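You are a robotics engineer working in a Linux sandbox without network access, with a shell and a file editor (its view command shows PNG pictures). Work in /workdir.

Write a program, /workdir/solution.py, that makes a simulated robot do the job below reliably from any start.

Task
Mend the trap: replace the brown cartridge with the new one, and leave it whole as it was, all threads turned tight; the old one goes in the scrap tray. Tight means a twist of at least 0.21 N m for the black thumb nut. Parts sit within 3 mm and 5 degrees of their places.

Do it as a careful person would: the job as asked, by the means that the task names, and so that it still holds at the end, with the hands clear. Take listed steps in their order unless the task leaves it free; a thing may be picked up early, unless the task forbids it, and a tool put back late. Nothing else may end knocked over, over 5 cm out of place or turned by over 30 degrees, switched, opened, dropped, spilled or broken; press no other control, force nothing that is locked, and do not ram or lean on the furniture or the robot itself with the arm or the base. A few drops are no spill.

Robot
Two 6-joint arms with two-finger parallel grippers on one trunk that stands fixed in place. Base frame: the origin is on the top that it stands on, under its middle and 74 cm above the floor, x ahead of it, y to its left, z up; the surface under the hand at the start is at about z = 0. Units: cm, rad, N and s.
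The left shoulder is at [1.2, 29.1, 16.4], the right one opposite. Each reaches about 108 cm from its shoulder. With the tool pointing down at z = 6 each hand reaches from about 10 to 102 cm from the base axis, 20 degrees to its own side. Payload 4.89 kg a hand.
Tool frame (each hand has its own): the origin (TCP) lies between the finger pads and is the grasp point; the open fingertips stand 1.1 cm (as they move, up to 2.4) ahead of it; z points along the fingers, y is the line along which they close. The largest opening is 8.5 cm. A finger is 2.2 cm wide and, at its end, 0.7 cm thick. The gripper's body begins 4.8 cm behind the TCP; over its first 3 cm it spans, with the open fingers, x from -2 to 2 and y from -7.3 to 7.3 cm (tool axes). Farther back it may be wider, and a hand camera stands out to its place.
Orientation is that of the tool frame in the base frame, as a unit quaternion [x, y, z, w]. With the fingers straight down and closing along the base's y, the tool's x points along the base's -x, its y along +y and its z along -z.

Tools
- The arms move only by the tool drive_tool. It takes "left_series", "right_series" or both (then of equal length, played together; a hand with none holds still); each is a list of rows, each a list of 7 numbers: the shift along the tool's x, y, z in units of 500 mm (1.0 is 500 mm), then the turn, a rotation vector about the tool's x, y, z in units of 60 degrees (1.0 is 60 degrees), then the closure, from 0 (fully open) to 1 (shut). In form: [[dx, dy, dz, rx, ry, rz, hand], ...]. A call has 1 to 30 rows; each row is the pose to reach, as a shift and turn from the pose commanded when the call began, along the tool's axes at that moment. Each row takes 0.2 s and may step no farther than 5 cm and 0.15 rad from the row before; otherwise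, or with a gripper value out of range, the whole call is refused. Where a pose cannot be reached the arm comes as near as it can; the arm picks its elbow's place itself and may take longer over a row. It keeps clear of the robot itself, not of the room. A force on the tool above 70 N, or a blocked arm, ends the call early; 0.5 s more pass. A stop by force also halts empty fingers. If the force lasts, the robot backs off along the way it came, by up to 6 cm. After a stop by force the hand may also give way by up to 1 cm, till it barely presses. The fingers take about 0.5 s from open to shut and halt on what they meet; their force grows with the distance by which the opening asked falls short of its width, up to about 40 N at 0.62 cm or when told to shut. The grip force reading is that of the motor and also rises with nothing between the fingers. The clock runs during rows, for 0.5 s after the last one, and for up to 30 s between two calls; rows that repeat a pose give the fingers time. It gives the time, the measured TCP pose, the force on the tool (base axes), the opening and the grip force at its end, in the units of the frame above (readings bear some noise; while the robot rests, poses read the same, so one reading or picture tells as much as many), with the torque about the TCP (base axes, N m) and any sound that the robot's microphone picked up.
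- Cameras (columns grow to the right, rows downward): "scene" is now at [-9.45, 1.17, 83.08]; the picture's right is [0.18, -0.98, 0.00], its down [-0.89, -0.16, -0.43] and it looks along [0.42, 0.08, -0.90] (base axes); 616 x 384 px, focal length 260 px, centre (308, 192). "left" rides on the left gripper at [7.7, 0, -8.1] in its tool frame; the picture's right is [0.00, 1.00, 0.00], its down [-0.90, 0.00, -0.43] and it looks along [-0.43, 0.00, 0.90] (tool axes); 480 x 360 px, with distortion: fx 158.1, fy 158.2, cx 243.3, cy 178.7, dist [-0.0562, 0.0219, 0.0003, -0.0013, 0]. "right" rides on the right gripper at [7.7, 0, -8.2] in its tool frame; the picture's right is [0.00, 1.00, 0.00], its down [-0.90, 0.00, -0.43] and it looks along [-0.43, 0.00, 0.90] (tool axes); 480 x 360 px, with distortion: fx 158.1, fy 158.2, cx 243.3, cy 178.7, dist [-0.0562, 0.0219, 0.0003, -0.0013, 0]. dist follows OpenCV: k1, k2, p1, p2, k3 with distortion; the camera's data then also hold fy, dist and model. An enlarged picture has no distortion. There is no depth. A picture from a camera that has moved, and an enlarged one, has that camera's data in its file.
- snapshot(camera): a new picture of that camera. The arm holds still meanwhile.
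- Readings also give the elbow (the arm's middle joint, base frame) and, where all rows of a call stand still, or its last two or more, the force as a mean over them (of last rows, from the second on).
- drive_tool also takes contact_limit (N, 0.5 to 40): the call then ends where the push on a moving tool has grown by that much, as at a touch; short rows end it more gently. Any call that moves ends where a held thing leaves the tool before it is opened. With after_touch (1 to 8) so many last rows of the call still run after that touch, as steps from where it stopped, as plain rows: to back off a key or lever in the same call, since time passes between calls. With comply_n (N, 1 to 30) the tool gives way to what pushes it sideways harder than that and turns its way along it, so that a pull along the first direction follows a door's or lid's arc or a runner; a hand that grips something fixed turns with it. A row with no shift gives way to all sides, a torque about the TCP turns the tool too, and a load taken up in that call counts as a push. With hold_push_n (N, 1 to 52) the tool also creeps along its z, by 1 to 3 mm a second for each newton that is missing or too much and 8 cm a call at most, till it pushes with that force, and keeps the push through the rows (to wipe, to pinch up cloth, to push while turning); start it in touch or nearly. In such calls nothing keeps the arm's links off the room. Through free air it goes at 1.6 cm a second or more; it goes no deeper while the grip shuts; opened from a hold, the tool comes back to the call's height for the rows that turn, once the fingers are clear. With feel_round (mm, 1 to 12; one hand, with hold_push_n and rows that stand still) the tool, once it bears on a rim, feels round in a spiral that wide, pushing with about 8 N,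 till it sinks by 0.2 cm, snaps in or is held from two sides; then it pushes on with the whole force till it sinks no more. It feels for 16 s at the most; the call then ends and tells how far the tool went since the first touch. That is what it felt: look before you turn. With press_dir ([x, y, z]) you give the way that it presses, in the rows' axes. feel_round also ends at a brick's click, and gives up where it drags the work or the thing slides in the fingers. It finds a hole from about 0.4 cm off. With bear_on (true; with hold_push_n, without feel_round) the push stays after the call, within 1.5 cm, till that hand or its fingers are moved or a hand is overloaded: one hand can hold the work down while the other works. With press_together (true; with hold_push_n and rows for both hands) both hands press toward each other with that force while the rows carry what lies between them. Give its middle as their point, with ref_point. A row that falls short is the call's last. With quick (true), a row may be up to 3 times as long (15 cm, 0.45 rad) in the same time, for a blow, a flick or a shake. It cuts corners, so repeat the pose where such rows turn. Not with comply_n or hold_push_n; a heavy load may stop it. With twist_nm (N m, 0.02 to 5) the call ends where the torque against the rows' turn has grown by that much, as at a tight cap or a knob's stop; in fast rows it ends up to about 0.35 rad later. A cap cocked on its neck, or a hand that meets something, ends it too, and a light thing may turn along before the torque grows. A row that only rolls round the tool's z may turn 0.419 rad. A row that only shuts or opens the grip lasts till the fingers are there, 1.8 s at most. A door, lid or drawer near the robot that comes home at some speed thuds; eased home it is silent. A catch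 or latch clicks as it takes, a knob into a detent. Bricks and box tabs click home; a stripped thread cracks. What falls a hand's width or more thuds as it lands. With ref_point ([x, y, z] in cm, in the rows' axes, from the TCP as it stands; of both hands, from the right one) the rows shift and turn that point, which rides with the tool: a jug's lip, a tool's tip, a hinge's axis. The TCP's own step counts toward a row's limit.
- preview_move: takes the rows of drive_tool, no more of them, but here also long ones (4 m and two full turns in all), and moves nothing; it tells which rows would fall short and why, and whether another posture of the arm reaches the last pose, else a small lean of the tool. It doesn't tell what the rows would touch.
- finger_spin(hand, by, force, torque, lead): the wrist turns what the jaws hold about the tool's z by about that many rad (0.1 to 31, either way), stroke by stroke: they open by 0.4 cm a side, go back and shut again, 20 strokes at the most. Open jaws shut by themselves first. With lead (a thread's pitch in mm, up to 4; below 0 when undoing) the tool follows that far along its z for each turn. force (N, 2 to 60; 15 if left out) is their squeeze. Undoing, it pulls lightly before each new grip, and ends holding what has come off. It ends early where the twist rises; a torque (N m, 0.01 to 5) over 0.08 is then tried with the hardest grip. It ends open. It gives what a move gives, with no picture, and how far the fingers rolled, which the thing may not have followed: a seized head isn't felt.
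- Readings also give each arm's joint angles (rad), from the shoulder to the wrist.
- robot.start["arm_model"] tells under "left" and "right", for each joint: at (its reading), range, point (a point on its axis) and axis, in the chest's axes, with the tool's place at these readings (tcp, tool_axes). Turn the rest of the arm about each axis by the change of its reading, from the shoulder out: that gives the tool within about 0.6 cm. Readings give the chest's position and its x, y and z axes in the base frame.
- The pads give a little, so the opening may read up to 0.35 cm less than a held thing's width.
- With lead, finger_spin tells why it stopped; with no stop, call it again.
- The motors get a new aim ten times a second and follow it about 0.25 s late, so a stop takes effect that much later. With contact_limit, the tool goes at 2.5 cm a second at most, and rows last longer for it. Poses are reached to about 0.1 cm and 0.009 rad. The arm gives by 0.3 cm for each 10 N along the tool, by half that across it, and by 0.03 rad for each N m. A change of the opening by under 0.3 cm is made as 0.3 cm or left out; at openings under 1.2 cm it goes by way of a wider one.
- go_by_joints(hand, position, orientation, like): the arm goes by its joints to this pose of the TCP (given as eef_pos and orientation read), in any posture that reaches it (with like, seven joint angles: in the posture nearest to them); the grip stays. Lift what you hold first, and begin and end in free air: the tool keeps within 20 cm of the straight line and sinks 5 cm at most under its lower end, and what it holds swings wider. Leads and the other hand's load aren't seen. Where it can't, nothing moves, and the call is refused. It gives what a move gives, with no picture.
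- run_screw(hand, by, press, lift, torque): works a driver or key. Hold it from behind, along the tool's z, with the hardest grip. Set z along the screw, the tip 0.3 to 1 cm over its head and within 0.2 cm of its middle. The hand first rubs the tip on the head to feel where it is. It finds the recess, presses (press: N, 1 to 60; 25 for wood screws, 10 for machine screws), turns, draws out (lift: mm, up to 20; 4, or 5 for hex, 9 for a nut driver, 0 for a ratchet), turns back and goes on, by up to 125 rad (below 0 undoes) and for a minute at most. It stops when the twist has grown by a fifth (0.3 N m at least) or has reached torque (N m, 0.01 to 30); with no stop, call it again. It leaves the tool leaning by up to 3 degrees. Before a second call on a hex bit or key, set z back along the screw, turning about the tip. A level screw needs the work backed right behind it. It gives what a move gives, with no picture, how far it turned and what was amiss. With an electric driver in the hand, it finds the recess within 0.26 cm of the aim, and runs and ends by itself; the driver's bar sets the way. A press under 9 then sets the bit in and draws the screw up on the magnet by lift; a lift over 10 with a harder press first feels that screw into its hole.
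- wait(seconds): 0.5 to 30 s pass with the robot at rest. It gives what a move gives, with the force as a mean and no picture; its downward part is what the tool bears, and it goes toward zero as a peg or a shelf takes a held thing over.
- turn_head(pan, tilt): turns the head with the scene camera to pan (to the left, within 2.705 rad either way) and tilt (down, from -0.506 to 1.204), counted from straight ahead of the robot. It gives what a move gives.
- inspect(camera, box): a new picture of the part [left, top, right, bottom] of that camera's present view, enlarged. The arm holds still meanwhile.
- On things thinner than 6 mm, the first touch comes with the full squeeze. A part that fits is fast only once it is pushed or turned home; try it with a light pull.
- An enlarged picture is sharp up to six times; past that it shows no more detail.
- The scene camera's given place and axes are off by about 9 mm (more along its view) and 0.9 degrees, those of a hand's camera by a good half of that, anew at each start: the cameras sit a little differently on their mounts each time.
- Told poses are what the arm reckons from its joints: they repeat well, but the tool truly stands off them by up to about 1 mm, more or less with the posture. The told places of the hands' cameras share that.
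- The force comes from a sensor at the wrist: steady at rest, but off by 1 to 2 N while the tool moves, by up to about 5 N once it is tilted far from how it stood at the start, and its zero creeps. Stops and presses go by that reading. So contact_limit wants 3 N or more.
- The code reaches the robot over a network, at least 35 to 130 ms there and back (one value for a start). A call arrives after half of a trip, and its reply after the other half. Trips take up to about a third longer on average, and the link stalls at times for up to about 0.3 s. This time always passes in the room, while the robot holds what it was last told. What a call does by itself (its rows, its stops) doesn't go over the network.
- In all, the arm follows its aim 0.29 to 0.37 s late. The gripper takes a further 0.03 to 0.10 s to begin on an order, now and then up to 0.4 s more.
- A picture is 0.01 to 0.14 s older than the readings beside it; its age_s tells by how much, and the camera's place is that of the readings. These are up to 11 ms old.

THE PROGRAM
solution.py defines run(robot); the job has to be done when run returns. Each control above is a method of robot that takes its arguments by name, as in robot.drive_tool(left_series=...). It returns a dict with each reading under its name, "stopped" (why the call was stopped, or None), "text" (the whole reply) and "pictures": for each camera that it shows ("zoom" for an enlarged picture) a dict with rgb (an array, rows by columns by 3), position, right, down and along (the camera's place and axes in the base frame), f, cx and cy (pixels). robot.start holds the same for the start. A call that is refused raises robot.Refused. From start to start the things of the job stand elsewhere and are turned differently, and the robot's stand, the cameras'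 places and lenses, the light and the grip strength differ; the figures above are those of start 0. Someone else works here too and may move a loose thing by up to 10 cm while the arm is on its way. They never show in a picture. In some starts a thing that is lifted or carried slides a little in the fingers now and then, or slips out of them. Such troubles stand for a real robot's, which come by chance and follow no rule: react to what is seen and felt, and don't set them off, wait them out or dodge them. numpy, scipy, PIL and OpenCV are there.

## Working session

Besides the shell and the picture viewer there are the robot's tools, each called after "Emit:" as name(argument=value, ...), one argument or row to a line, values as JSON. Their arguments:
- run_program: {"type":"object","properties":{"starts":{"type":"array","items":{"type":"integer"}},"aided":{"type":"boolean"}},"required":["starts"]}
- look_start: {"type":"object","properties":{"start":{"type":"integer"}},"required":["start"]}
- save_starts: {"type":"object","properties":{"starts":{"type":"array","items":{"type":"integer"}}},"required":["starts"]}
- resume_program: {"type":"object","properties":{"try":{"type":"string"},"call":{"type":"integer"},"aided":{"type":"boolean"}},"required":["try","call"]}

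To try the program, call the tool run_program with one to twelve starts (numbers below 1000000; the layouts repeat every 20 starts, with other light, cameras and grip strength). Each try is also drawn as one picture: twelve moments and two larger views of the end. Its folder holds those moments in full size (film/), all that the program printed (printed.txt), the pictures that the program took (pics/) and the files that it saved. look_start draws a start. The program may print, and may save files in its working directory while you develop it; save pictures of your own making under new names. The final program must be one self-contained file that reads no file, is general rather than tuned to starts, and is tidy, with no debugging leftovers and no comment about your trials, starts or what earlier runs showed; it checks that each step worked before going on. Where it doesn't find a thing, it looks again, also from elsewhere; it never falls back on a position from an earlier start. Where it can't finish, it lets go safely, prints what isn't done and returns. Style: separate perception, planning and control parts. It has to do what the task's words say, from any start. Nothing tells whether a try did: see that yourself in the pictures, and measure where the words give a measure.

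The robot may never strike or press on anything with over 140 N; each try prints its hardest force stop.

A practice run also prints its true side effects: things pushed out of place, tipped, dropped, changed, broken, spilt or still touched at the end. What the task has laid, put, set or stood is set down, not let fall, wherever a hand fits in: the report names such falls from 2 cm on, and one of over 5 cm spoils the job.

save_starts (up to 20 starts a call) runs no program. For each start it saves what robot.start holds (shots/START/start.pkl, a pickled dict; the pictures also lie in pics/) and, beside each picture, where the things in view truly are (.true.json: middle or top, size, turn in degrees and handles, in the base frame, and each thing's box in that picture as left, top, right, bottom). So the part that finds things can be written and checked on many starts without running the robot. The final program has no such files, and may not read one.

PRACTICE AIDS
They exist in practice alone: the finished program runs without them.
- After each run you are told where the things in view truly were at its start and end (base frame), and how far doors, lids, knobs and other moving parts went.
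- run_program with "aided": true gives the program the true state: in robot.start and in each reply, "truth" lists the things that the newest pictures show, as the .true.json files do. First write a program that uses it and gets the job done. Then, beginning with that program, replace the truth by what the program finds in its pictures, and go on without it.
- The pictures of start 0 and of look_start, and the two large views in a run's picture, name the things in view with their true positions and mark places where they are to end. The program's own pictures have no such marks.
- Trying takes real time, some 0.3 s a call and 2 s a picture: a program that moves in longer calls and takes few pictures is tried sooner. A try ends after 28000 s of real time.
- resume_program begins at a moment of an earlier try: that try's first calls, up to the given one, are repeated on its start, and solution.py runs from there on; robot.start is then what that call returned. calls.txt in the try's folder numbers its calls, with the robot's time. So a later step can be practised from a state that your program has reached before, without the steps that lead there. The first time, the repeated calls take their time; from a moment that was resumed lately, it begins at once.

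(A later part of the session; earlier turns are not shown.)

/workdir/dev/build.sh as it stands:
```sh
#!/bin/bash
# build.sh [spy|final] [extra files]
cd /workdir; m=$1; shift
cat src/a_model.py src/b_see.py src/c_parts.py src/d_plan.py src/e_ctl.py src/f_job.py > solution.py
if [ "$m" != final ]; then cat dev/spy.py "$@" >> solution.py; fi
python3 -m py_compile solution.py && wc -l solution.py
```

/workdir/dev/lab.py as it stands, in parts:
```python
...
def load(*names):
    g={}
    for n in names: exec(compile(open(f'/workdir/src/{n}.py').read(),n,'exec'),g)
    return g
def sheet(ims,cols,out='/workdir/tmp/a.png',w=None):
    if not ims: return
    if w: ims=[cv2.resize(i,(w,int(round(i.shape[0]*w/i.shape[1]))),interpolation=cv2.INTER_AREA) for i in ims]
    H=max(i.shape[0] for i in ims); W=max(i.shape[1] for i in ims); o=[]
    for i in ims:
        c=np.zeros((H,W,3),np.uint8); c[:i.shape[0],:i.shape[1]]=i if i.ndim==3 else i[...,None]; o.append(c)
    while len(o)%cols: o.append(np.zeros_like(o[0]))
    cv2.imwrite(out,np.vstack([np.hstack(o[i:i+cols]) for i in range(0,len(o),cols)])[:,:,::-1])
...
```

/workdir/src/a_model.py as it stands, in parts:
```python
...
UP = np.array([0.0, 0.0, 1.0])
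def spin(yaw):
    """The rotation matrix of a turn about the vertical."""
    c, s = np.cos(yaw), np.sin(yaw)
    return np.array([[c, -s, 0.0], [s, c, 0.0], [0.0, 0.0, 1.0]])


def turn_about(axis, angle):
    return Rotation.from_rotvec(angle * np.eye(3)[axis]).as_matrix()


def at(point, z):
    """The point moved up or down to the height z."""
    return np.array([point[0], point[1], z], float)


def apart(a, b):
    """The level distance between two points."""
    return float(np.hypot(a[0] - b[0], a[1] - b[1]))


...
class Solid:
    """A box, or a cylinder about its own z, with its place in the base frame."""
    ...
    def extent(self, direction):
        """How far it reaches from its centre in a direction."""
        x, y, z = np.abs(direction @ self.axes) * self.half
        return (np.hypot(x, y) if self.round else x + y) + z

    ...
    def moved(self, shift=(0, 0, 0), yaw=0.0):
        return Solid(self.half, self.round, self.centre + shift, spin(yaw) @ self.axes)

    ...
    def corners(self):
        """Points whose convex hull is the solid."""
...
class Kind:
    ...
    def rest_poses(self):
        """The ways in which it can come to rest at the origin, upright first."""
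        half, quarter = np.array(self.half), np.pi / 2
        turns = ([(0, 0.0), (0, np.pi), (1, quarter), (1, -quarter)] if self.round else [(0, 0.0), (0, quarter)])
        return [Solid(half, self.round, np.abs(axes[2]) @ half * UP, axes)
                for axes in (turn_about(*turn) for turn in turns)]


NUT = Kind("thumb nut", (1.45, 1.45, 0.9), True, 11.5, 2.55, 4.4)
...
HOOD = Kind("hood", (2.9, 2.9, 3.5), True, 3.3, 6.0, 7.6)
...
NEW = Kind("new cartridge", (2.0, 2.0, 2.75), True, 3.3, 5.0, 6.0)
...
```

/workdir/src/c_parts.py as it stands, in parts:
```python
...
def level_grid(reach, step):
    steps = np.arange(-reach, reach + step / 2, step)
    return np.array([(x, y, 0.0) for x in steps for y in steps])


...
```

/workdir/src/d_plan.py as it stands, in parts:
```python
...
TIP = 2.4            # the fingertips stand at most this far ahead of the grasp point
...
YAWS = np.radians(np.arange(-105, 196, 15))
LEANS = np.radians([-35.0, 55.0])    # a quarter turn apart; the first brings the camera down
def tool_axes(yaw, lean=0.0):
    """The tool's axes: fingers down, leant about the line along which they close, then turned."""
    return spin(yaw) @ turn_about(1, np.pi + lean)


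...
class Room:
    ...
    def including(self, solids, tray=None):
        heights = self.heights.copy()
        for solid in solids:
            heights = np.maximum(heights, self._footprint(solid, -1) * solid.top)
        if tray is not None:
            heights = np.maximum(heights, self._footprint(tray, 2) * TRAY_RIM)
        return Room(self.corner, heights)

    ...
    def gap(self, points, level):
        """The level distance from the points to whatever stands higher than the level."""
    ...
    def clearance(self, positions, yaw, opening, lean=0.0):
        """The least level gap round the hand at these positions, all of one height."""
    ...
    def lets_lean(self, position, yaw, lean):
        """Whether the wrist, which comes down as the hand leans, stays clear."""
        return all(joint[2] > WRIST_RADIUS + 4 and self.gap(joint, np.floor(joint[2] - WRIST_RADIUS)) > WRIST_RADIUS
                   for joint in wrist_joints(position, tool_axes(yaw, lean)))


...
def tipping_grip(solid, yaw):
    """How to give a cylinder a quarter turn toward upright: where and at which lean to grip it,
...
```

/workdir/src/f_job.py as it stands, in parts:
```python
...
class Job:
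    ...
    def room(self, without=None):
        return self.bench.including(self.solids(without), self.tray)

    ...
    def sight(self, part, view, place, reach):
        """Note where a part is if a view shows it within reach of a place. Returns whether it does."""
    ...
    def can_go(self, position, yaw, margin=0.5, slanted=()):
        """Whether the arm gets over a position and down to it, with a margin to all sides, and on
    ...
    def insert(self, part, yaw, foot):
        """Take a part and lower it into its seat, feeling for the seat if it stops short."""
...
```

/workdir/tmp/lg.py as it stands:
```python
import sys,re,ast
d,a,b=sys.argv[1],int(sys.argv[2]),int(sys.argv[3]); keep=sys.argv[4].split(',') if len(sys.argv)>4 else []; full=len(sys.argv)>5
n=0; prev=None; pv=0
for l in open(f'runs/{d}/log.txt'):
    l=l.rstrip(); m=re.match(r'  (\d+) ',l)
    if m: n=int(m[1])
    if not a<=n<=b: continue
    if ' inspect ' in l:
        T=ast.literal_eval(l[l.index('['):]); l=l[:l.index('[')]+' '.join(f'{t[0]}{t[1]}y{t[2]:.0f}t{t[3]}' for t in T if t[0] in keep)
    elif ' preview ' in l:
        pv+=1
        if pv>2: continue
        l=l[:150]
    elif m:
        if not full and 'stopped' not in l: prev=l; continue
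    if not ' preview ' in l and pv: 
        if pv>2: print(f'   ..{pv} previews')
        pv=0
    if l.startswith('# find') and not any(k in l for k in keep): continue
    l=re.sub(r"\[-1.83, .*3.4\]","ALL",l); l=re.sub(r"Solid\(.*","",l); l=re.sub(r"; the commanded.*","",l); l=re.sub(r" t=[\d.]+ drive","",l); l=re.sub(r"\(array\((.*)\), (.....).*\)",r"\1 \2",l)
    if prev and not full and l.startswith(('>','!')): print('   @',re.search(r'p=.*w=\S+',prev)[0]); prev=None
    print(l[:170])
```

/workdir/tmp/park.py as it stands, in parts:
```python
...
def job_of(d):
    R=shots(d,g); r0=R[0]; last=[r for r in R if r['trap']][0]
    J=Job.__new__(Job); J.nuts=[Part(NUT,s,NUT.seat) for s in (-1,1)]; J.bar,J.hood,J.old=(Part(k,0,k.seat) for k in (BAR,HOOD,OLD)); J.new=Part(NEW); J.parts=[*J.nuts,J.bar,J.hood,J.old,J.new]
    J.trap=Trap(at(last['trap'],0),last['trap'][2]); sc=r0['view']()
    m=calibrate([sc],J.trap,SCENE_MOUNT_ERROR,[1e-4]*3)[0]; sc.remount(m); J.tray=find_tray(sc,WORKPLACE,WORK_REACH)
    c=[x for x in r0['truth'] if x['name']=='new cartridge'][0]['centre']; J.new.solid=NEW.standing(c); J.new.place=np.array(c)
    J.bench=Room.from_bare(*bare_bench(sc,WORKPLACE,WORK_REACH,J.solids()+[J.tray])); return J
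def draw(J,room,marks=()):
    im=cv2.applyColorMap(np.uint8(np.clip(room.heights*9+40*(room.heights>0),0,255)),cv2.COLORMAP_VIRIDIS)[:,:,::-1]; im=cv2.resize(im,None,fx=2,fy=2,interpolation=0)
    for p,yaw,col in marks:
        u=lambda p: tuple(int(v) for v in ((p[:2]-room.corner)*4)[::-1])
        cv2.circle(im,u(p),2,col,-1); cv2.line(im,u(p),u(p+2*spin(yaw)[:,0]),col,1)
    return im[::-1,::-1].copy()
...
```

View /workdir/tmp/a.png

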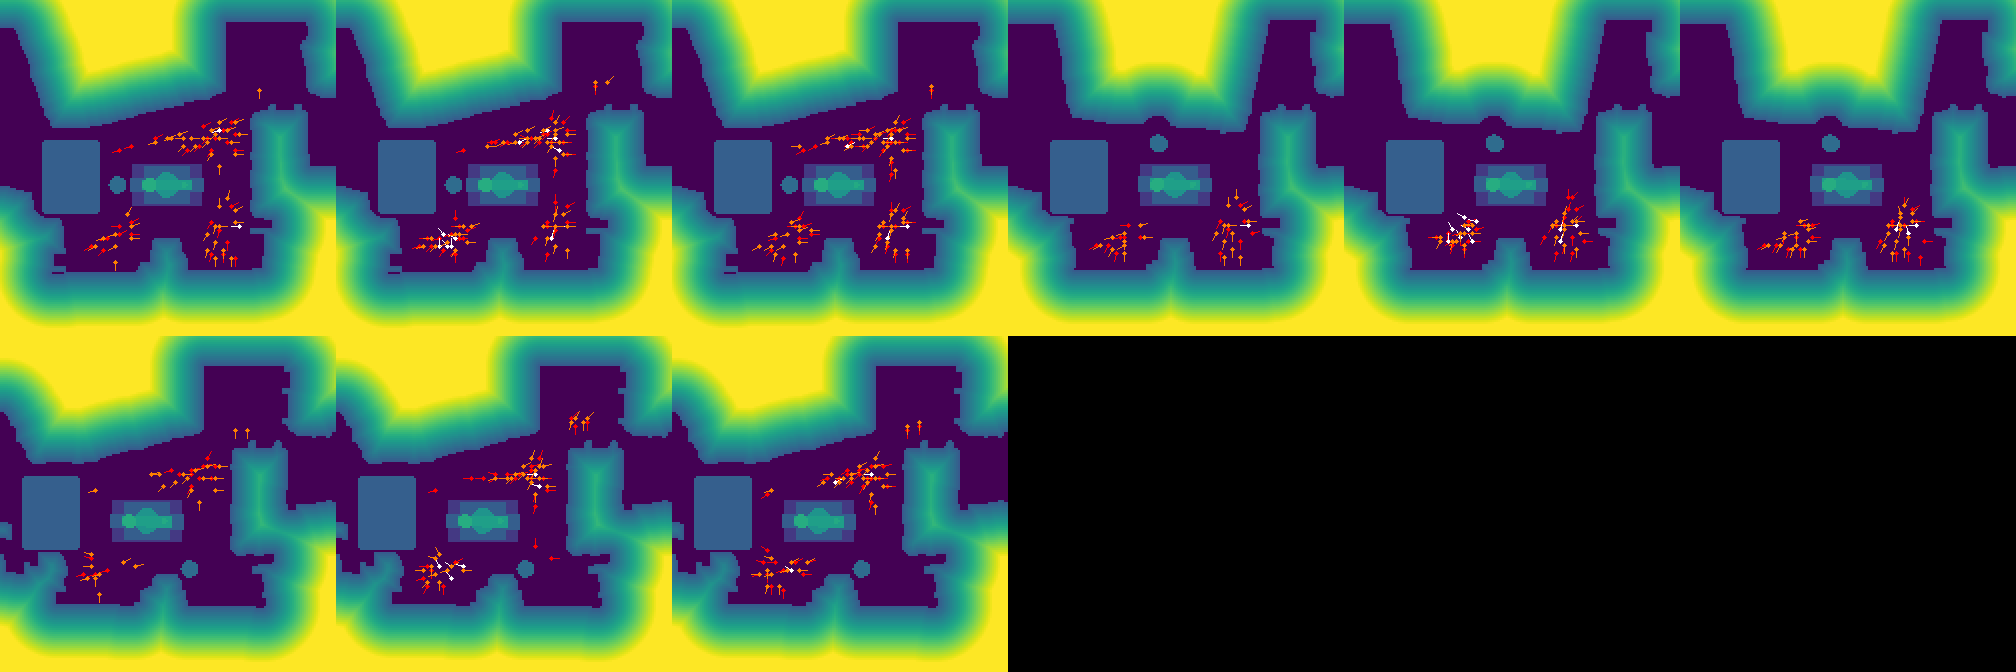

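View /workdir/runs/020_start32/film.png

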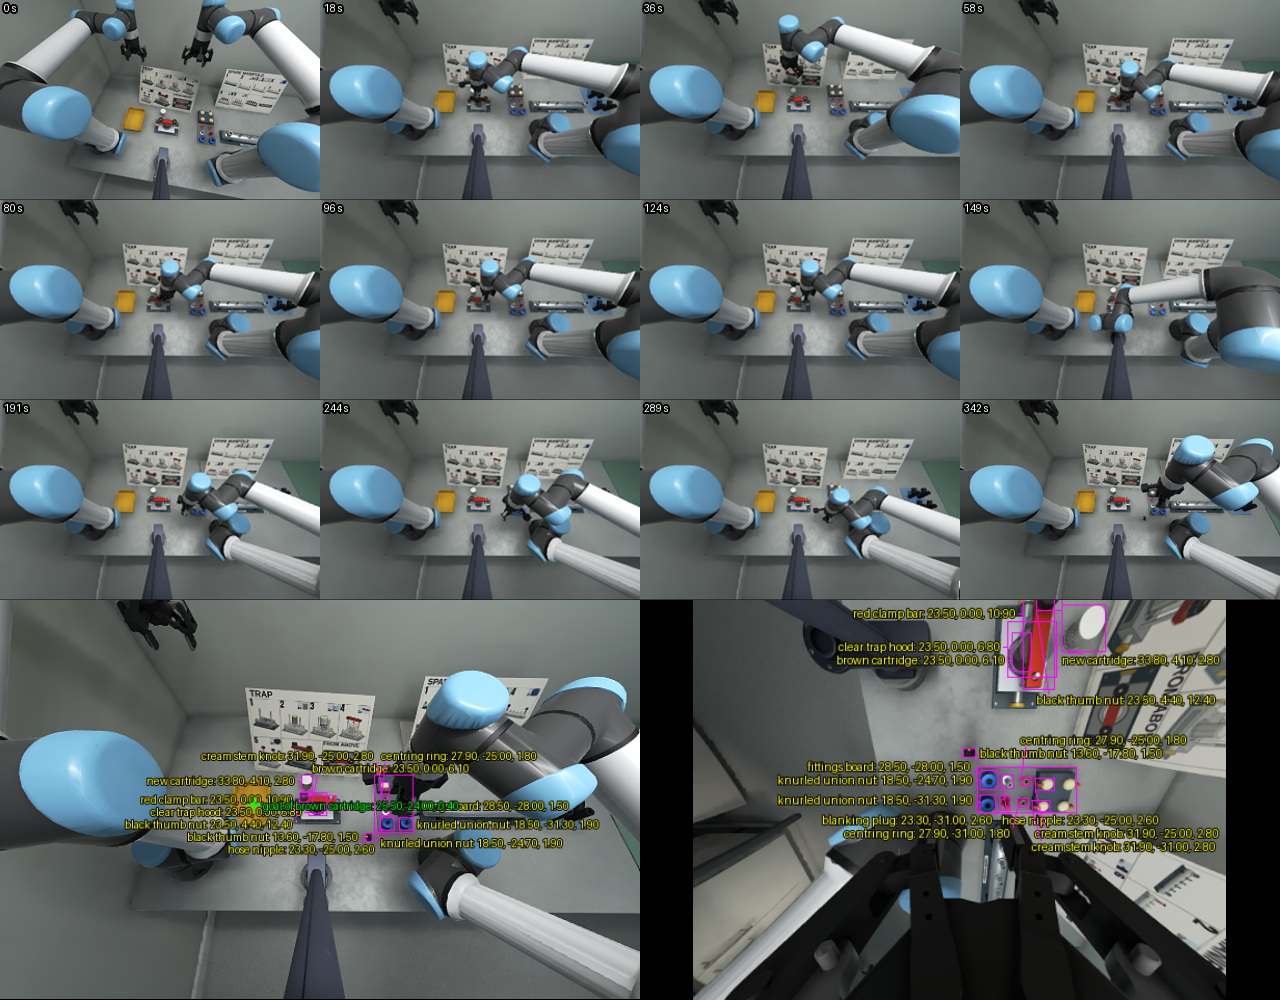

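```bash
cd /workdir && cat > tmp/park3.py <<'E'
from park import *
ims=[]
for d in sys.argv[1:]:
    J=job_of(d); J.nuts[0].foot=None; room=J.room(J.nuts[0]).including([J.tray]); out=[]
    for kind,z in ((NUT,2.3),):
      for lean in np.radians([-35,30,40,45,50,55]):
        spots=level_grid(36.,1.)+at(J.trap.place,z); spots=spots[room.gap(spots,0.)>kind.half[1]+1]; n=m=0; marks=[]
        for yaw in YAWS[1::2]:
            ok=spots[room.clearance(spots,yaw,kind.opening,lean)>0.7]; n+=len(ok)
            ok=[p for p in ok if room.lets_lean(p,yaw,lean)]; m+=len(ok); marks+=[(p,yaw+np.pi*(lean<0),(255,0,0)) for p in ok[::5]]
        out.append(f'{kind.name[:3]}{np.degrees(lean):.0f}:{n}/{m}'); ims.append(draw(J,room,marks))
    print(d,*out)
sheet(ims,6)
E
python3 tmp/park3.py runs/017_start7 runs/020_start32 runs/020_start37
python3 - <<'E'
import glob,json,collections
C=collections.Counter()
for f in glob.glob('/workdir/runs/0[12]*/pics.jsonl'):
    s=set()
    for l in open(f):
        for t in json.loads(l)['truth']:
            if t['centre'][2]<4.5 and t.get('tilt',0)>3: s.add((t['name'],round(t['tilt']/5)*5,round(t['centre'][2],1)))
    C.update(s)
for k,v in sorted(C.items()): print(k,v)
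E
```

```text
runs/017_start7 thu-35:660/317 thu30:2547/1917 thu40:1024/663 thu45:489/300 thu50:179/118 thu55:64/41
runs/020_start32 thu-35:248/180 thu30:1336/1035 thu40:599/470 thu45:292/233 thu50:86/79 thu55:19/19
runs/020_start37 thu-35:462/219 thu30:1913/1539 thu40:680/461 thu45:320/186 thu50:124/74 thu55:54/37
('black thumb nut', 90, -72.5) 1
('black thumb nut', 90, 1.5) 8
('black thumb nut', 180, 0.9) 6
('brown cartridge', 90, 2.0) 8
('brown cartridge', 90, 2.4) 2
('clear trap hood', 90, -71.1) 1
('clear trap hood', 90, 2.9) 7
('clear trap hood', 180, 3.5) 3
('new cartridge', 90, 2.0) 8
('red clamp bar', 20, 2.8) 4
('red clamp bar', 20, 2.9) 2
('red clamp bar', 180, 0.6) 1
```

View /workdir/tmp/a.png

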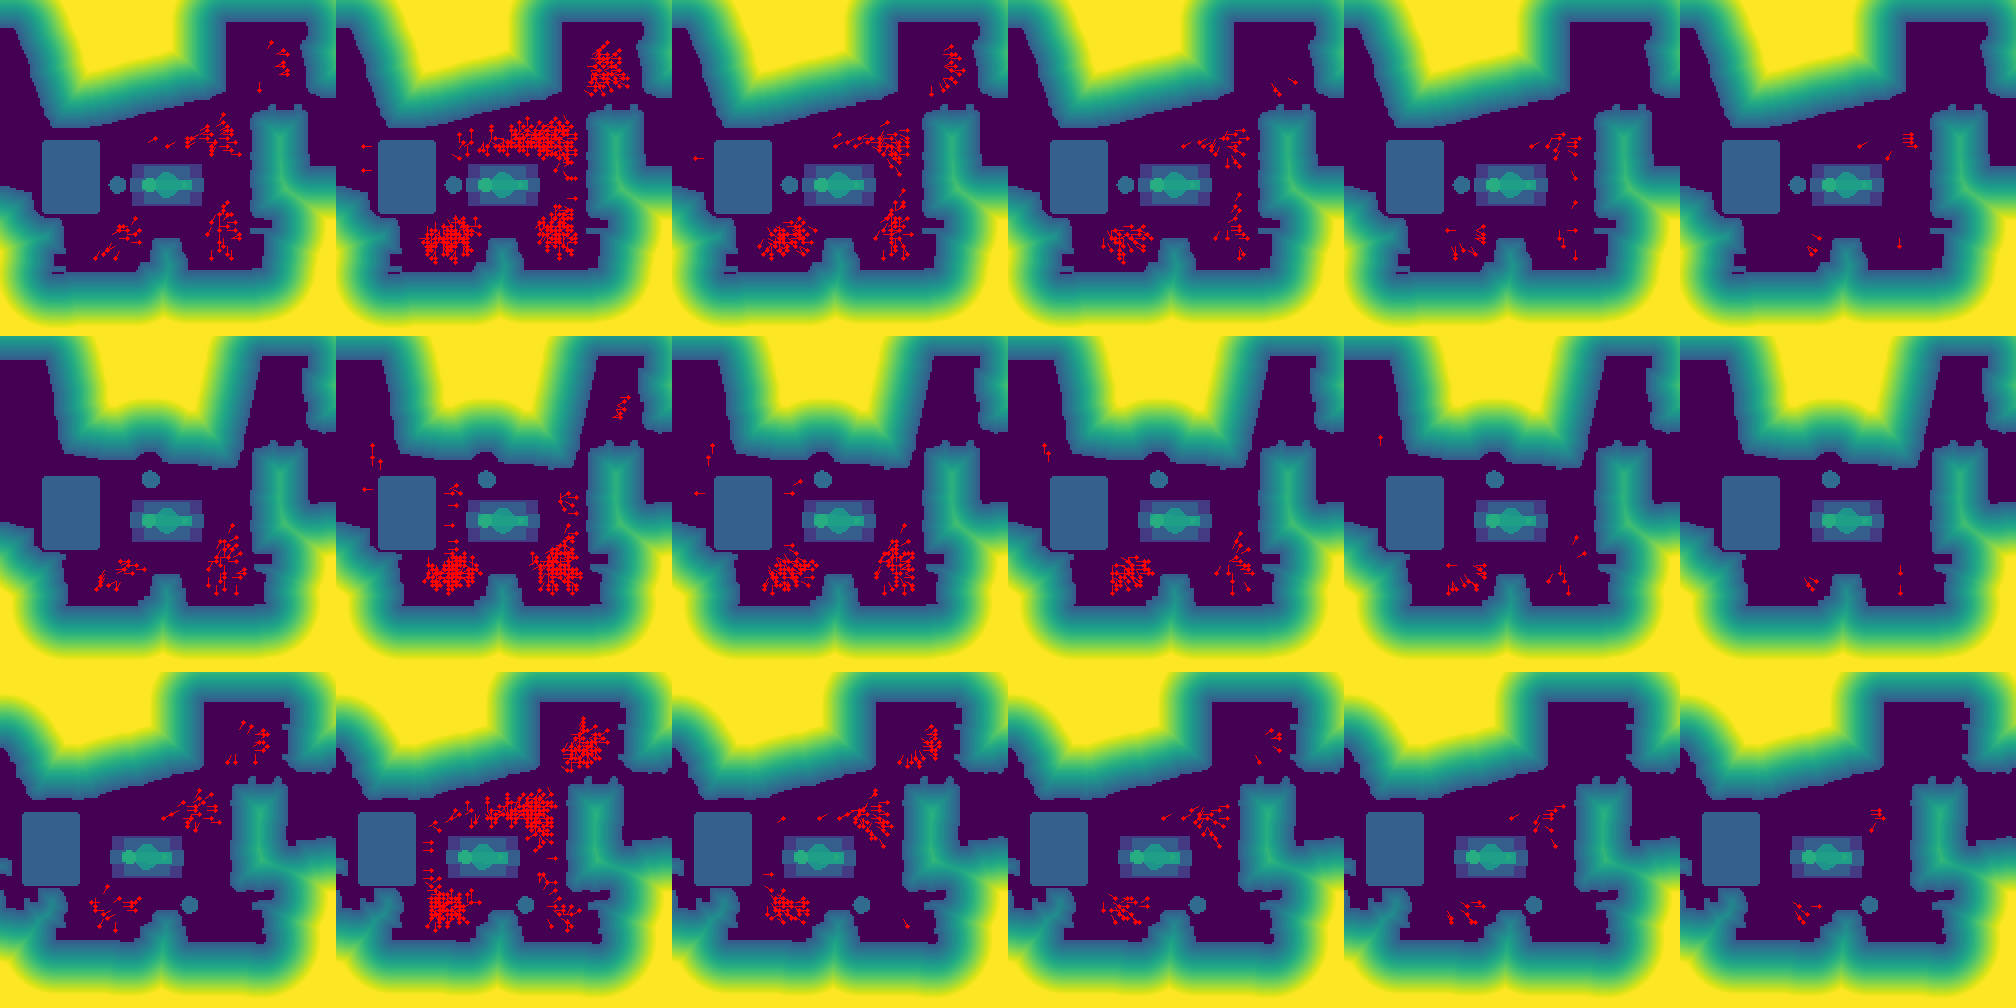

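```bash
cd /workdir && cat > tmp/e1.py <<'E'
import sys; sys.path.insert(0,'dev'); from sub import sub
sub('a_model','''    def moved(self, shift=(0, 0, 0), yaw=0.0):
        return Solid(self.half, self.round, self.centre + shift, spin(yaw) @ self.axes)
''','''    def moved(self, shift=(0, 0, 0), yaw=0.0):
        """Shifted, and turned about its own middle."""
        return Solid(self.half, self.round, self.centre + shift, spin(yaw) @ self.axes)

    def placed(self, origin, yaw):
        """Carried along with its frame, which is turned and then put at the origin."""
        return Solid(self.half, self.round, spin(yaw) @ self.centre + origin, spin(yaw) @ self.axes)
''')
sub('d_plan','LEANS = np.radians([-35.0, 55.0])    # a quarter turn apart; the first brings the camera down',
 'LEANS = np.radians([-33.0, 43.0])    # far enough apart to tip a part; the first brings the camera down')
sub('d_plan','''    """How to give a cylinder a quarter turn toward upright: where and at which lean to grip it,
    at which lean to set it down again, and its pose about the grasp point then, at yaw 0."""
    first, second = LEANS[::-1] if solid.axes[:, 2] @ spin(yaw)[:, 0] > 0.5 else LEANS
    turn = turn_about(1, second - first) @ spin(-yaw)
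    # The fingertips point into the corner between the face that is down and the one that will be.
    tips = sum((0.15 + 1.1 * spread - solid.extent(up)) * up
               for up, spread in ((UP, abs(np.sin(first))), (turn.T @ UP, np.cos(first))))
    along = tool_axes(yaw, first)[:, 2]
    offset = tips - (TIP + max(tips @ along - 1.2, 0)) * along
    return solid.centre + offset, first, second, Solid(solid.half, True, -turn @ offset, turn @ solid.axes)
''','''    """How to tip a cylinder a quarter turn toward upright: where and at which lean to grip it, at
    which lean to set it down again, and how it then settles about the grasp point, at yaw 0."""
    first, second = LEANS[::-1] if solid.axes[:, 2] @ spin(yaw)[:, 0] > 0.5 else LEANS
    turn, quarter = (turn_about(1, angle) @ spin(-yaw)
                     for angle in (second - first, np.copysign(np.pi / 2, second)))
    # The fingertips point into the corner between the face that is down and the one that will be.
    ups = np.array([UP, quarter.T @ UP])
    corner = -sum(solid.extent(up) * up for up in ups)
    tips = corner + (0.15 + 1.1 * np.abs([np.sin(first), np.cos(first)])) @ ups
    along = tool_axes(yaw, first)[:, 2]
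    offset = tips - (TIP + max(tips @ along - 1.2, 0)) * along
    settled = Solid(solid.half, True, turn @ (corner - offset) - quarter @ corner, quarter @ solid.axes)
    return solid.centre + offset, first, second, settled
''')
sub('d_plan','tipping_grip(held.moved(spot, yaw), yaw)','tipping_grip(held.placed(spot, yaw), yaw)')
sub('d_plan','held.moved(yaw=yaw).corners()','held.placed(origin, yaw).corners()')
sub('d_plan','spots = level_grid(26.0, 1.0)','spots = level_grid(32.0, 1.0)')
sub('f_job','part.held.moved(at(hand.aim, position[2]), hand.yaw)','part.held.placed(at(hand.aim, position[2]), hand.yaw)')
sub('f_job','return next((yaw for yaw in ranked[:12] if self.can_go(position, yaw)), None)',
 'return next((yaw for margin in (0.5, 0.0) for yaw in ranked[:12] if self.can_go(position, yaw, margin)),\n                    None)')
sub('f_job','''            if not self.sight(part, view, place, 12.0):
                break
            if apart(part.place, place) > 1.0:
                continue
''','''            seen = self.sight(part, view, place, 12.0)
            if apart(part.place, place) > 1.0:
                continue
''')
sub('f_job','''            if not self.sight(part, close, place, 1.5) or apart(part.place, place) > 1.0:
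                continue
''','''            seen_close = self.sight(part, close, place, 1.5)
            if not seen and not seen_close:
                break
            if not seen_close or apart(part.place, place) > 1.0:
                continue
''')
E
python3 tmp/e1.py && python3 - <<'E'
import sys; sys.path.insert(0,'/workdir/dev'); from lab import *
g=load(*ALL); globals().update({k:v for k,v in g.items() if not k.startswith('__')})
np.set_printoptions(precision=2,suppress=True)
for kind in (NUT,HOOD,NEW):
    for pose in kind.rest_poses()[1:]:
        grip,a,b,h=tipping_grip(pose,0.0); print(kind.name,pose.axes[:,2],grip,np.degrees([a,b]),h.centre,h.axes[:,2],round(h.foot,2))
E
python3 tmp/park.py runs/017_start7 runs/020_start32 runs/020_start37
```

```text
thumb nut [ 0. -0. -1.] [-0.93  0.    2.76] [-33.  43.] [-1.2   0.   -1.53] [-1. -0. -0.] -2.98
thumb nut [1. 0. 0.] [1.69 0.   2.66] [ 43. -33.] [ 0.5   0.   -2.26] [0. 0. 1.] -3.16
thumb nut [-1.  0.  0.] [-1.48  0.    2.76] [-33.  43.] [-0.65  0.   -2.08] [0. 0. 1.] -2.98
hood [ 0. -0. -1.] [-0.62  0.    4.53] [-33.  43.] [-0.04  0.   -1.61] [-1. -0. -0.] -4.51
hood [1. 0. 0.] [0.45 0.   4.12] [ 43. -33.] [ 0.14  0.   -1.33] [0. 0. 1.] -4.83
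hood [-1.  0.  0.] [0.07 0.   4.38] [-33.  43.] [-0.52  0.   -0.89] [0. 0. 1.] -4.39
new cartridge [ 0. -0. -1.] [-0.92  0.    3.59] [-33.  43.] [-0.02  0.   -1.7 ] [-1. -0. -0.] -3.7
new cartridge [1. 0. 0.] [0.41 0.   3.26] [ 43. -33.] [ 0.4  0.  -1.1] [0. 0. 1.] -3.85
new cartridge [-1.  0.  0.] [-0.05  0.    3.4 ] [-33.  43.] [-0.62  0.   -0.78] [0. 0. 1.] -3.53
runs/017_start7 thu0:60(0s) thu1:50(1s)>40 thu2:27(1s)>60 thu3:45(1s)>40 hoo0:60(0s) hoo1:60(0s)>56 hoo2:43(0s)>60 hoo3:59(1s)>59 new0:60(0s) new1:60(1s)>60 new2:39(1s)>60 new3:60(1s)>60
runs/020_start32 thu0:60(0s) thu1:27(1s)>30 thu2:18(1s)>34 thu3:24(1s)>30 hoo0:60(0s) hoo1:34(0s)>30 hoo2:26(0s)>50 hoo3:26(0s)>40 new0:60(0s) new1:34(0s)>36 new2:25(0s)>36 new3:30(0s)>33
runs/020_start37 thu0:60(0s) thu1:41(1s)>29 thu2:19(1s)>58 thu3:35(1s)>29 hoo0:60(0s) hoo1:52(0s)>45 hoo2:29(0s)>60 hoo3:41(0s)>49 new0:60(0s) new1:44(1s)>41 new2:26(1s)>50 new3:42(1s)>36
```

```bash
cd /workdir && dev/build.sh spy dev/slips.py
```

```text
1849 solution.py
```

Emit:
run_program(
  starts=[32,34,37,38,27,39,41,42],
  aided=true,
)

```text
start 32: the program ran to its end; ended at 1785 s after 960 calls; force stops 0; side effects: none; picture: runs/021_start32/film.png
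truly, at the start (base frame, cm): new cartridge middle [33.8, 4.1, 2.8], turned -74.0 degrees; clear trap hood middle [23.5, 0.0, 6.8], turned -90.0 degrees; red clamp bar middle [23.5, 0.0, 10.9], turned -90.0 degrees; black thumb nut middle [23.5, 4.4, 12.4], turned -90.0 degrees; black thumb nut middle [23.5, -4.4, 12.4], turned -90.0 degrees; brown cartridge middle [23.5, 0.0, 6.1], turned -90.0 degrees; scrap tray top [25.5, 24.0, 0.4], turned -90.0 degrees; leaflet middle [48.8, 3.1, 13.3], turned -94.0 degrees; cream stem knob middle [38.5, -25.0, 2.8], turned 90.0 degrees; cream stem knob middle [31.9, -25.0, 2.8], turned -90.0 degrees; scrap tray middle [25.5, 24.0, 2.0], turned -90.0 degrees; cream stem knob middle [38.5, -31.0, 2.8], turned 90.0 degrees; cream stem knob middle [31.9, -31.0, 2.8], turned -90.0 degrees
truly, at the end (base frame, cm): new cartridge middle [23.6, 0.0, 6.1], turned -75.0 degrees; clear trap hood middle [23.5, -0.1, 6.8], turned -101.0 degrees; red clamp bar middle [23.6, 0.0, 10.9], turned -90.0 degrees; black thumb nut middle [23.5, 4.4, 12.4], turned 140.0 degrees; black thumb nut middle [23.5, -4.4, 12.4], turned 80.0 degrees; brown cartridge middle [25.4, 24.0, 2.4], turned 180.0 degrees; scrap tray top [25.5, 24.0, 0.4], turned -90.0 degrees; scrap tray middle [25.5, 24.0, 2.0], turned -90.0 degrees; leaflet middle [48.8, 3.1, 13.3], turned -94.0 degrees
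['92:injected', '158:injected', '280:injected', '409:injected', '433:the part slipped out of the fingers']

start 34: the program ran to its end; ended at 924 s after 535 calls; force stops 0; side effects: none; picture: runs/021_start34/film.png
truly, at the start (base frame, cm): new cartridge middle [43.8, -0.2, 2.8], turned 101.0 degrees; clear trap hood middle [28.5, -5.0, 6.8], turned -90.0 degrees; red clamp bar middle [28.5, -5.0, 10.9], turned -90.0 degrees; black thumb nut middle [28.5, -0.6, 12.4], turned -90.0 degrees; black thumb nut middle [28.5, -9.4, 12.4], turned -90.0 degrees; brown cartridge middle [28.5, -5.0, 6.1], turned -90.0 degrees; scrap tray top [30.5, 19.0, 0.4], turned -90.0 degrees; leaflet middle [60.6, 0.4, 13.3], turned -86.0 degrees; cream stem knob middle [43.5, -30.0, 2.8], turned 90.0 degrees; cream stem knob middle [43.5, -36.0, 2.8], turned 90.0 degrees; cream stem knob middle [36.9, -30.0, 2.8], turned -90.0 degrees; cream stem knob middle [36.9, -36.0, 2.8], turned -90.0 degrees; fittings board middle [33.5, -33.0, 1.5], turned -90.0 degrees; centring ring middle [32.9, -30.0, 1.8], turned -90.0 degrees; scrap tray middle [30.5, 19.0, 2.0], turned -90.0 degrees; centring ring middle [32.9, -36.0, 1.8], turned -90.0 degrees
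truly, at the end (base frame, cm): new cartridge middle [36.8, -3.0, 2.0], turned -11.0 degrees; clear trap hood middle [39.5, -9.9, 3.5], turned -19.0 degrees; red clamp bar middle [20.0, -9.1, 0.6], turned -66.0 degrees; black thumb nut middle [34.5, -18.0, 0.9], turned -76.0 degrees; black thumb nut middle [19.5, -16.0, 0.9], turned 109.0 degrees; brown cartridge middle [30.4, 19.1, 3.2], turned -90.0 degrees; scrap tray top [30.5, 19.0, 0.4], turned -90.0 degrees; leaflet middle [60.6, 0.4, 13.3], turned -86.0 degrees; scrap tray middle [30.5, 19.0, 2.0], turned -90.0 degrees; cream stem knob middle [36.9, -30.0, 2.8], turned -90.0 degrees; cream stem knob middle [43.5, -30.0, 2.8], turned 90.0 degrees; centring ring middle [32.9, -30.0, 1.8], turned -90.0 degrees; hose nipple middle [28.3, -30.0, 2.6], turned -90.0 degrees; knurled union nut middle [23.5, -29.7, 1.9], turned -90.0 degrees; fittings board middle [33.5, -33.0, 1.5], turned -90.0 degrees
Stopped: the fingers did not get hold of the new cartridge. Not done: fit the new cartridge; fit the hood; fit the clamp bar; put on the second nut; put on the first nut; turn both nuts tight; check the trap and the scrap tray.
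['89:injected', '295:injected', '324:injected', '429:injected', '450:the fingers did not get hold of the new cartridge', '471:the fingers did not get hold of the new cartridge']

start 37: the program ran to its end; ended at 1620 s after 904 calls; force stops 0; side effects: none; picture: runs/021_start37/film.png
truly, at the start (base frame, cm): new cartridge middle [11.5, -5.7, 2.8], turned 124.0 degrees; clear trap hood middle [23.5, 5.0, 6.8], turned -90.0 degrees; red clamp bar middle [23.5, 5.0, 10.9], turned -90.0 degrees; black thumb nut middle [23.5, 9.4, 12.4], turned -90.0 degrees; black thumb nut middle [23.5, 0.6, 12.4], turned -90.0 degrees; brown cartridge middle [23.5, 5.0, 6.1], turned -90.0 degrees; scrap tray top [25.5, 29.0, 0.4], turned -90.0 degrees; leaflet middle [50.9, 14.0, 13.3], turned -75.0 degrees; scrap tray middle [25.5, 29.0, 2.0], turned -90.0 degrees; cream stem knob middle [38.5, -20.0, 2.8], turned 90.0 degrees; cream stem knob middle [38.5, -26.0, 2.8], turned 90.0 degrees; cream stem knob middle [31.9, -20.0, 2.8], turned -90.0 degrees; cream stem knob middle [31.9, -26.0, 2.8], turned -90.0 degrees
truly, at the end (base frame, cm): new cartridge middle [23.4, 5.0, 6.1], turned 51.0 degrees; clear trap hood middle [23.6, 5.0, 6.8], turned 83.0 degrees; red clamp bar middle [23.5, 5.0, 10.9], turned -89.0 degrees; black thumb nut middle [23.5, 9.4, 12.4], turned -80.0 degrees; black thumb nut middle [23.5, 0.6, 12.4], turned -14.0 degrees; brown cartridge middle [25.5, 29.0, 3.2], turned -90.0 degrees; scrap tray top [25.5, 29.0, 0.4], turned -90.0 degrees; scrap tray middle [25.5, 29.0, 2.0], turned -90.0 degrees; leaflet middle [50.9, 14.0, 13.3], turned -75.0 degrees
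['91:injected', '292:injected', '328:injected', '450:injected', '489:the part slipped out of the fingers']

start 38: the program ran to its end; ended at 1481 s after 836 calls; force stops 0; side effects: none; picture: runs/021_start38/film.png
truly, at the start (base frame, cm): new cartridge middle [22.5, -20.7, 2.8], turned 172.0 degrees; clear trap hood middle [28.5, -5.0, 6.8], turned -90.0 degrees; red clamp bar middle [28.5, -5.0, 10.9], turned -90.0 degrees; black thumb nut middle [28.5, -0.6, 12.4], turned -90.0 degrees; black thumb nut middle [28.5, -9.4, 12.4], turned -90.0 degrees; brown cartridge middle [28.5, -5.0, 6.1], turned -90.0 degrees; scrap tray top [30.5, 19.0, 0.4], turned -90.0 degrees; cream stem knob middle [43.5, -30.0, 2.8], turned 90.0 degrees; cream stem knob middle [43.5, -36.0, 2.8], turned 90.0 degrees; cream stem knob middle [36.9, -30.0, 2.8], turned -90.0 degrees; leaflet middle [58.8, -1.0, 13.3], turned -81.0 degrees; cream stem knob middle [36.9, -36.0, 2.8], turned -90.0 degrees; fittings board middle [33.5, -33.0, 1.5], turned -90.0 degrees; centring ring middle [32.9, -30.0, 1.8], turned -90.0 degrees; centring ring middle [32.9, -36.0, 1.8], turned -90.0 degrees; hose nipple middle [28.3, -30.0, 2.6], turned -90.0 degrees
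truly, at the end (base frame, cm): new cartridge middle [28.5, -5.0, 6.1], turned -55.0 degrees; clear trap hood middle [28.5, -5.0, 6.8], turned -108.0 degrees; red clamp bar middle [28.6, -5.0, 10.9], turned -90.0 degrees; black thumb nut middle [28.5, -0.6, 12.4], turned -142.0 degrees; black thumb nut middle [28.5, -9.4, 12.4], turned -165.0 degrees; brown cartridge middle [30.5, 19.1, 3.2], turned -89.0 degrees; scrap tray top [30.5, 19.0, 0.4], turned -90.0 degrees; scrap tray middle [30.5, 19.0, 2.0], turned -90.0 degrees; leaflet middle [58.8, -1.0, 13.3], turned -81.0 degrees
['146:injected', '174:injected', '201:injected', '309:injected']

start 27: the program ran to its end; ended at 576 s after 367 calls; force stops 0; side effects: none; picture: runs/021_start27/film.png
truly, at the start (base frame, cm): new cartridge middle [23.5, 12.3, 2.8], turned -87.0 degrees; clear trap hood middle [23.5, 0.0, 6.8], turned -90.0 degrees; red clamp bar middle [23.5, 0.0, 10.9], turned -90.0 degrees; black thumb nut middle [23.5, 4.4, 12.4], turned -90.0 degrees; black thumb nut middle [23.5, -4.4, 12.4], turned -90.0 degrees; brown cartridge middle [23.5, 0.0, 6.1], turned -90.0 degrees; scrap tray top [25.5, 24.0, 0.4], turned -90.0 degrees; leaflet middle [51.6, 8.7, 13.3], turned -75.0 degrees; cream stem knob middle [38.5, -25.0, 2.8], turned 90.0 degrees; cream stem knob middle [38.5, -31.0, 2.8], turned 90.0 degrees; cream stem knob middle [31.9, -25.0, 2.8], turned -90.0 degrees; cream stem knob middle [31.9, -31.0, 2.8], turned -90.0 degrees; fittings board middle [28.5, -28.0, 1.5], turned -90.0 degrees
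truly, at the end (base frame, cm): new cartridge middle [23.5, 12.3, 2.8], turned -87.0 degrees; clear trap hood middle [23.5, 0.0, 6.8], turned -90.0 degrees; red clamp bar middle [23.5, 0.0, 10.9], turned -90.0 degrees; black thumb nut middle [23.5, 4.4, 12.4], turned -90.0 degrees; black thumb nut middle [23.2, 9.4, 1.5], turned 4.0 degrees; brown cartridge middle [23.5, 0.0, 6.1], turned -90.0 degrees; scrap tray top [25.5, 24.0, 0.4], turned -90.0 degrees; cream stem knob middle [31.9, -25.0, 2.8], turned -90.0 degrees; hose nipple middle [23.3, -25.0, 2.6], turned -90.0 degrees; knurled union nut middle [18.5, -24.7, 1.9], turned -90.0 degrees; centring ring middle [27.9, -25.0, 1.8], turned -90.0 degrees; cream stem knob middle [38.5, -25.0, 2.8], turned 90.0 degrees; leaflet middle [51.6, 8.7, 13.3], turned -75.0 degrees; cream stem knob middle [31.9, -31.0, 2.8], turned -90.0 degrees; fittings board middle [28.5, -28.0, 1.5], turned -90.0 degrees; blanking plug middle [23.3, -31.0, 2.6], turned -90.0 degrees
Stopped: the thumb nut is not to be found. Not done: take off the first nut; take off the second nut; take off the clamp bar; take off the hood; put the brown cartridge in the scrap tray; fit the new cartridge; fit the hood; fit the clamp bar; put on the second nut; put on the first nut; turn both nuts tight; check the trap and the scrap tray.
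['90:injected', '146:the thumb nut is not to be found', '201:the thumb nut is not to be found', '256:the thumb nut is not to be found', '311:the thumb nut is not to be found', '366:the thumb nut is not to be found']

start 39: the program ran to its end; ended at 564 s after 315 calls; force stops 0; side effects: none; picture: runs/021_start39/film.png
truly, at the start (base frame, cm): new cartridge middle [38.7, 0.4, 2.8], turned 94.0 degrees; clear trap hood middle [28.5, -5.0, 6.8], turned -90.0 degrees; red clamp bar middle [28.5, -5.0, 10.9], turned -90.0 degrees; black thumb nut middle [28.5, -0.6, 12.4], turned -90.0 degrees; black thumb nut middle [28.5, -9.4, 12.4], turned -90.0 degrees; brown cartridge middle [28.5, -5.0, 6.1], turned -90.0 degrees; scrap tray top [30.5, 19.0, 0.4], turned -90.0 degrees; leaflet middle [55.3, -0.9, 13.3], turned -84.0 degrees; cream stem knob middle [43.5, -30.0, 2.8], turned 90.0 degrees; cream stem knob middle [36.9, -30.0, 2.8], turned -90.0 degrees; cream stem knob middle [43.5, -36.0, 2.8], turned 90.0 degrees; cream stem knob middle [36.9, -36.0, 2.8], turned -90.0 degrees; fittings board middle [33.5, -33.0, 1.5], turned -90.0 degrees; centring ring middle [32.9, -30.0, 1.8], turned -90.0 degrees; scrap tray middle [30.5, 19.0, 2.0], turned -90.0 degrees; centring ring middle [32.9, -36.0, 1.8], turned -90.0 degrees
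truly, at the end (base frame, cm): new cartridge middle [38.7, 0.4, 2.8], turned 94.0 degrees; clear trap hood middle [27.2, 6.7, 2.9], turned -66.0 degrees; red clamp bar middle [19.5, -9.2, 0.6], turned -59.0 degrees; black thumb nut middle [13.5, -16.4, 0.9], turned -76.0 degrees; black thumb nut middle [20.0, -20.0, 0.9], turned -102.0 degrees; brown cartridge middle [28.5, -5.0, 6.1], turned -90.0 degrees; scrap tray top [30.7, 19.3, 0.4], turned -91.0 degrees; scrap tray middle [30.7, 19.3, 2.0], turned -91.0 degrees; leaflet middle [55.3, -0.9, 13.3], turned -84.0 degrees
Stopped: something lies where the hood should go. Not done: take off the hood; put the brown cartridge in the scrap tray; fit the new cartridge; fit the hood; fit the clamp bar; put on the second nut; put on the first nut; turn both nuts tight; check the trap and the scrap tray.
['146:injected', '211:injected', '238:injected', '262:something lies where the hood should go', '268:something lies where the hood should go', '274:something lies where the hood should go']

start 41: the program ran to its end; ended at 1784 s after 1006 calls; force stops 0; side effects: none; picture: runs/021_start41/film.png
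truly, at the start (base frame, cm): new cartridge middle [40.0, -12.2, 2.8], turned 8.0 degrees; clear trap hood middle [28.5, -5.0, 6.8], turned -90.0 degrees; red clamp bar middle [28.5, -5.0, 10.9], turned -90.0 degrees; black thumb nut middle [28.5, -0.6, 12.4], turned -90.0 degrees; black thumb nut middle [28.5, -9.4, 12.4], turned -90.0 degrees; brown cartridge middle [28.5, -5.0, 6.1], turned -90.0 degrees; scrap tray top [30.5, 19.0, 0.4], turned -90.0 degrees; cream stem knob middle [43.5, -30.0, 2.8], turned 90.0 degrees; cream stem knob middle [43.5, -36.0, 2.8], turned 90.0 degrees; cream stem knob middle [36.9, -30.0, 2.8], turned -90.0 degrees; cream stem knob middle [36.9, -36.0, 2.8], turned -90.0 degrees; leaflet middle [61.7, -10.8, 13.3], turned -91.0 degrees; fittings board middle [33.5, -33.0, 1.5], turned -90.0 degrees; centring ring middle [32.9, -30.0, 1.8], turned -90.0 degrees; centring ring middle [32.9, -36.0, 1.8], turned -90.0 degrees; hose nipple middle [28.3, -30.0, 2.6], turned -90.0 degrees
truly, at the end (base frame, cm): new cartridge middle [28.5, -4.9, 6.0], turned 8.0 degrees; clear trap hood middle [28.5, -5.0, 6.8], turned -166.0 degrees; red clamp bar middle [28.5, -5.0, 10.9], turned -90.0 degrees; black thumb nut middle [28.5, -0.6, 12.4], turned -64.0 degrees; black thumb nut middle [28.5, -9.4, 12.4], turned -125.0 degrees; brown cartridge middle [30.4, 19.0, 2.4], turned 0.0 degrees; scrap tray top [30.5, 19.0, 0.4], turned -90.0 degrees; scrap tray middle [30.5, 19.0, 2.0], turned -90.0 degrees
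['89:injected', '262:injected', '419:injected', '539:injected']

start 42: the program ran to its end; ended at 1806 s after 986 calls; force stops 0; side effects: none; picture: runs/021_start42/film.png
truly, at the start (base frame, cm): new cartridge middle [41.7, -5.6, 2.8], turned -87.0 degrees; clear trap hood middle [28.5, -5.0, 6.8], turned -90.0 degrees; red clamp bar middle [28.5, -5.0, 10.9], turned -90.0 degrees; black thumb nut middle [28.5, -0.6, 12.4], turned -90.0 degrees; black thumb nut middle [28.5, -9.4, 12.4], turned -90.0 degrees; brown cartridge middle [28.5, -5.0, 6.1], turned -90.0 degrees; scrap tray top [30.5, 19.0, 0.4], turned -90.0 degrees; leaflet middle [60.1, -7.2, 13.3], turned -93.0 degrees; cream stem knob middle [43.5, -30.0, 2.8], turned 90.0 degrees; cream stem knob middle [43.5, -36.0, 2.8], turned 90.0 degrees; cream stem knob middle [36.9, -30.0, 2.8], turned -90.0 degrees; scrap tray middle [30.5, 19.0, 2.0], turned -90.0 degrees; cream stem knob middle [36.9, -36.0, 2.8], turned -90.0 degrees; fittings board middle [33.5, -33.0, 1.5], turned -90.0 degrees; centring ring middle [32.9, -30.0, 1.8], turned -90.0 degrees; centring ring middle [32.9, -36.0, 1.8], turned -90.0 degrees
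truly, at the end (base frame, cm): new cartridge middle [28.4, -5.0, 6.1], turned 90.0 degrees; clear trap hood middle [28.5, -5.0, 6.8], turned -90.0 degrees; red clamp bar middle [28.4, -5.0, 10.9], turned -90.0 degrees; black thumb nut middle [28.5, -0.6, 12.4], turned 45.0 degrees; black thumb nut middle [28.5, -9.4, 12.4], turned 19.0 degrees; brown cartridge middle [30.1, 19.1, 2.4], turned -180.0 degrees; scrap tray top [30.5, 19.0, 0.4], turned -90.0 degrees; scrap tray middle [30.5, 19.0, 2.0], turned -90.0 degrees
['92:injected', '265:injected', '330:injected', '385:injected', '890:the nuts do not get tight']
```

```bash
cd /workdir; python3 tmp/lg.py 021_start42 800 905 nut | cut -c1-150 | tail -90
```

```text
   @ p=[28.54, -9.35, 14.0] j7=1.45 w=3.01
> turn_nut thumb nut -0.17
   @ p=[28.58, -0.52, 13.99] j7=2.62 w=2.91
> turn_nut thumb nut -0.17
   @ p=[28.52, -9.36, 14.02] j7=1.61 w=3.01
> turn_nut thumb nut -0.17
   @ p=[28.56, -0.53, 14.03] j7=2.79 w=2.94
> turn_nut thumb nut -0.17
   @ p=[28.53, -9.34, 14.05] j7=1.78 w=3.01
> turn_nut thumb nut -0.17
  841 6 {'twist_nm': 0.378} p=[28.59, -0.54, 14.05] j7=-0.33 w=2.91 F=[0.2, 0.1, 0.8] Tz=-0.11 ['stopped in row 3 (right hand): the torque grew by the
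   @ p=[28.58, -0.54, 14.05] j7=-0.34 w=2.91
> turn_nut thumb nut -0.17
   @ p=[28.56, -9.34, 14.05] j7=-1.19 w=3.01
> turn_nut thumb nut -0.17
   @ p=[28.58, -0.6, 14.09] j7=-0.18 w=2.94
> turn_nut thumb nut -0.17
   @ p=[28.53, -9.32, 14.05] j7=-1.02 w=3.01
> turn_nut thumb nut -0.17
   @ p=[28.58, -0.58, 14.07] j7=-0.01 w=3.01
> turn_nut thumb nut -0.17
   @ p=[28.55, -9.35, 13.98] j7=-0.85 w=2.94
> turn_nut thumb nut -0.17
   @ p=[28.54, -0.59, 13.99] j7=0.16 w=2.94
! SETBACK the nuts do not get tight
> recover
   @ p=[28.5, -0.58, 21.07] j7=0.18 w=4.4
> fasten
> start_nut thumb nut
> start_nut thumb nut
> level
> run_down thumb nut
> run_down thumb nut
> snug thumb nut
> turn_nut thumb nut -2.4
  901 30 {'twist_nm': 0.12} p=[28.56, -0.57, 14.15] j7=0.21 w=2.91 F=[0.5, -0.6, 1.6] Tz=-0.52 ['stopped in row 2 (right hand): the torque grew by the
   @ p=[28.56, -0.58, 14.14] j7=0.20 w=2.91
> turn_nut thumb nut 2.4
   @ p=[28.53, -0.59, 14.17] j7=-2.20 w=2.91
> snug thumb nut
> turn_nut thumb nut -2.4
```

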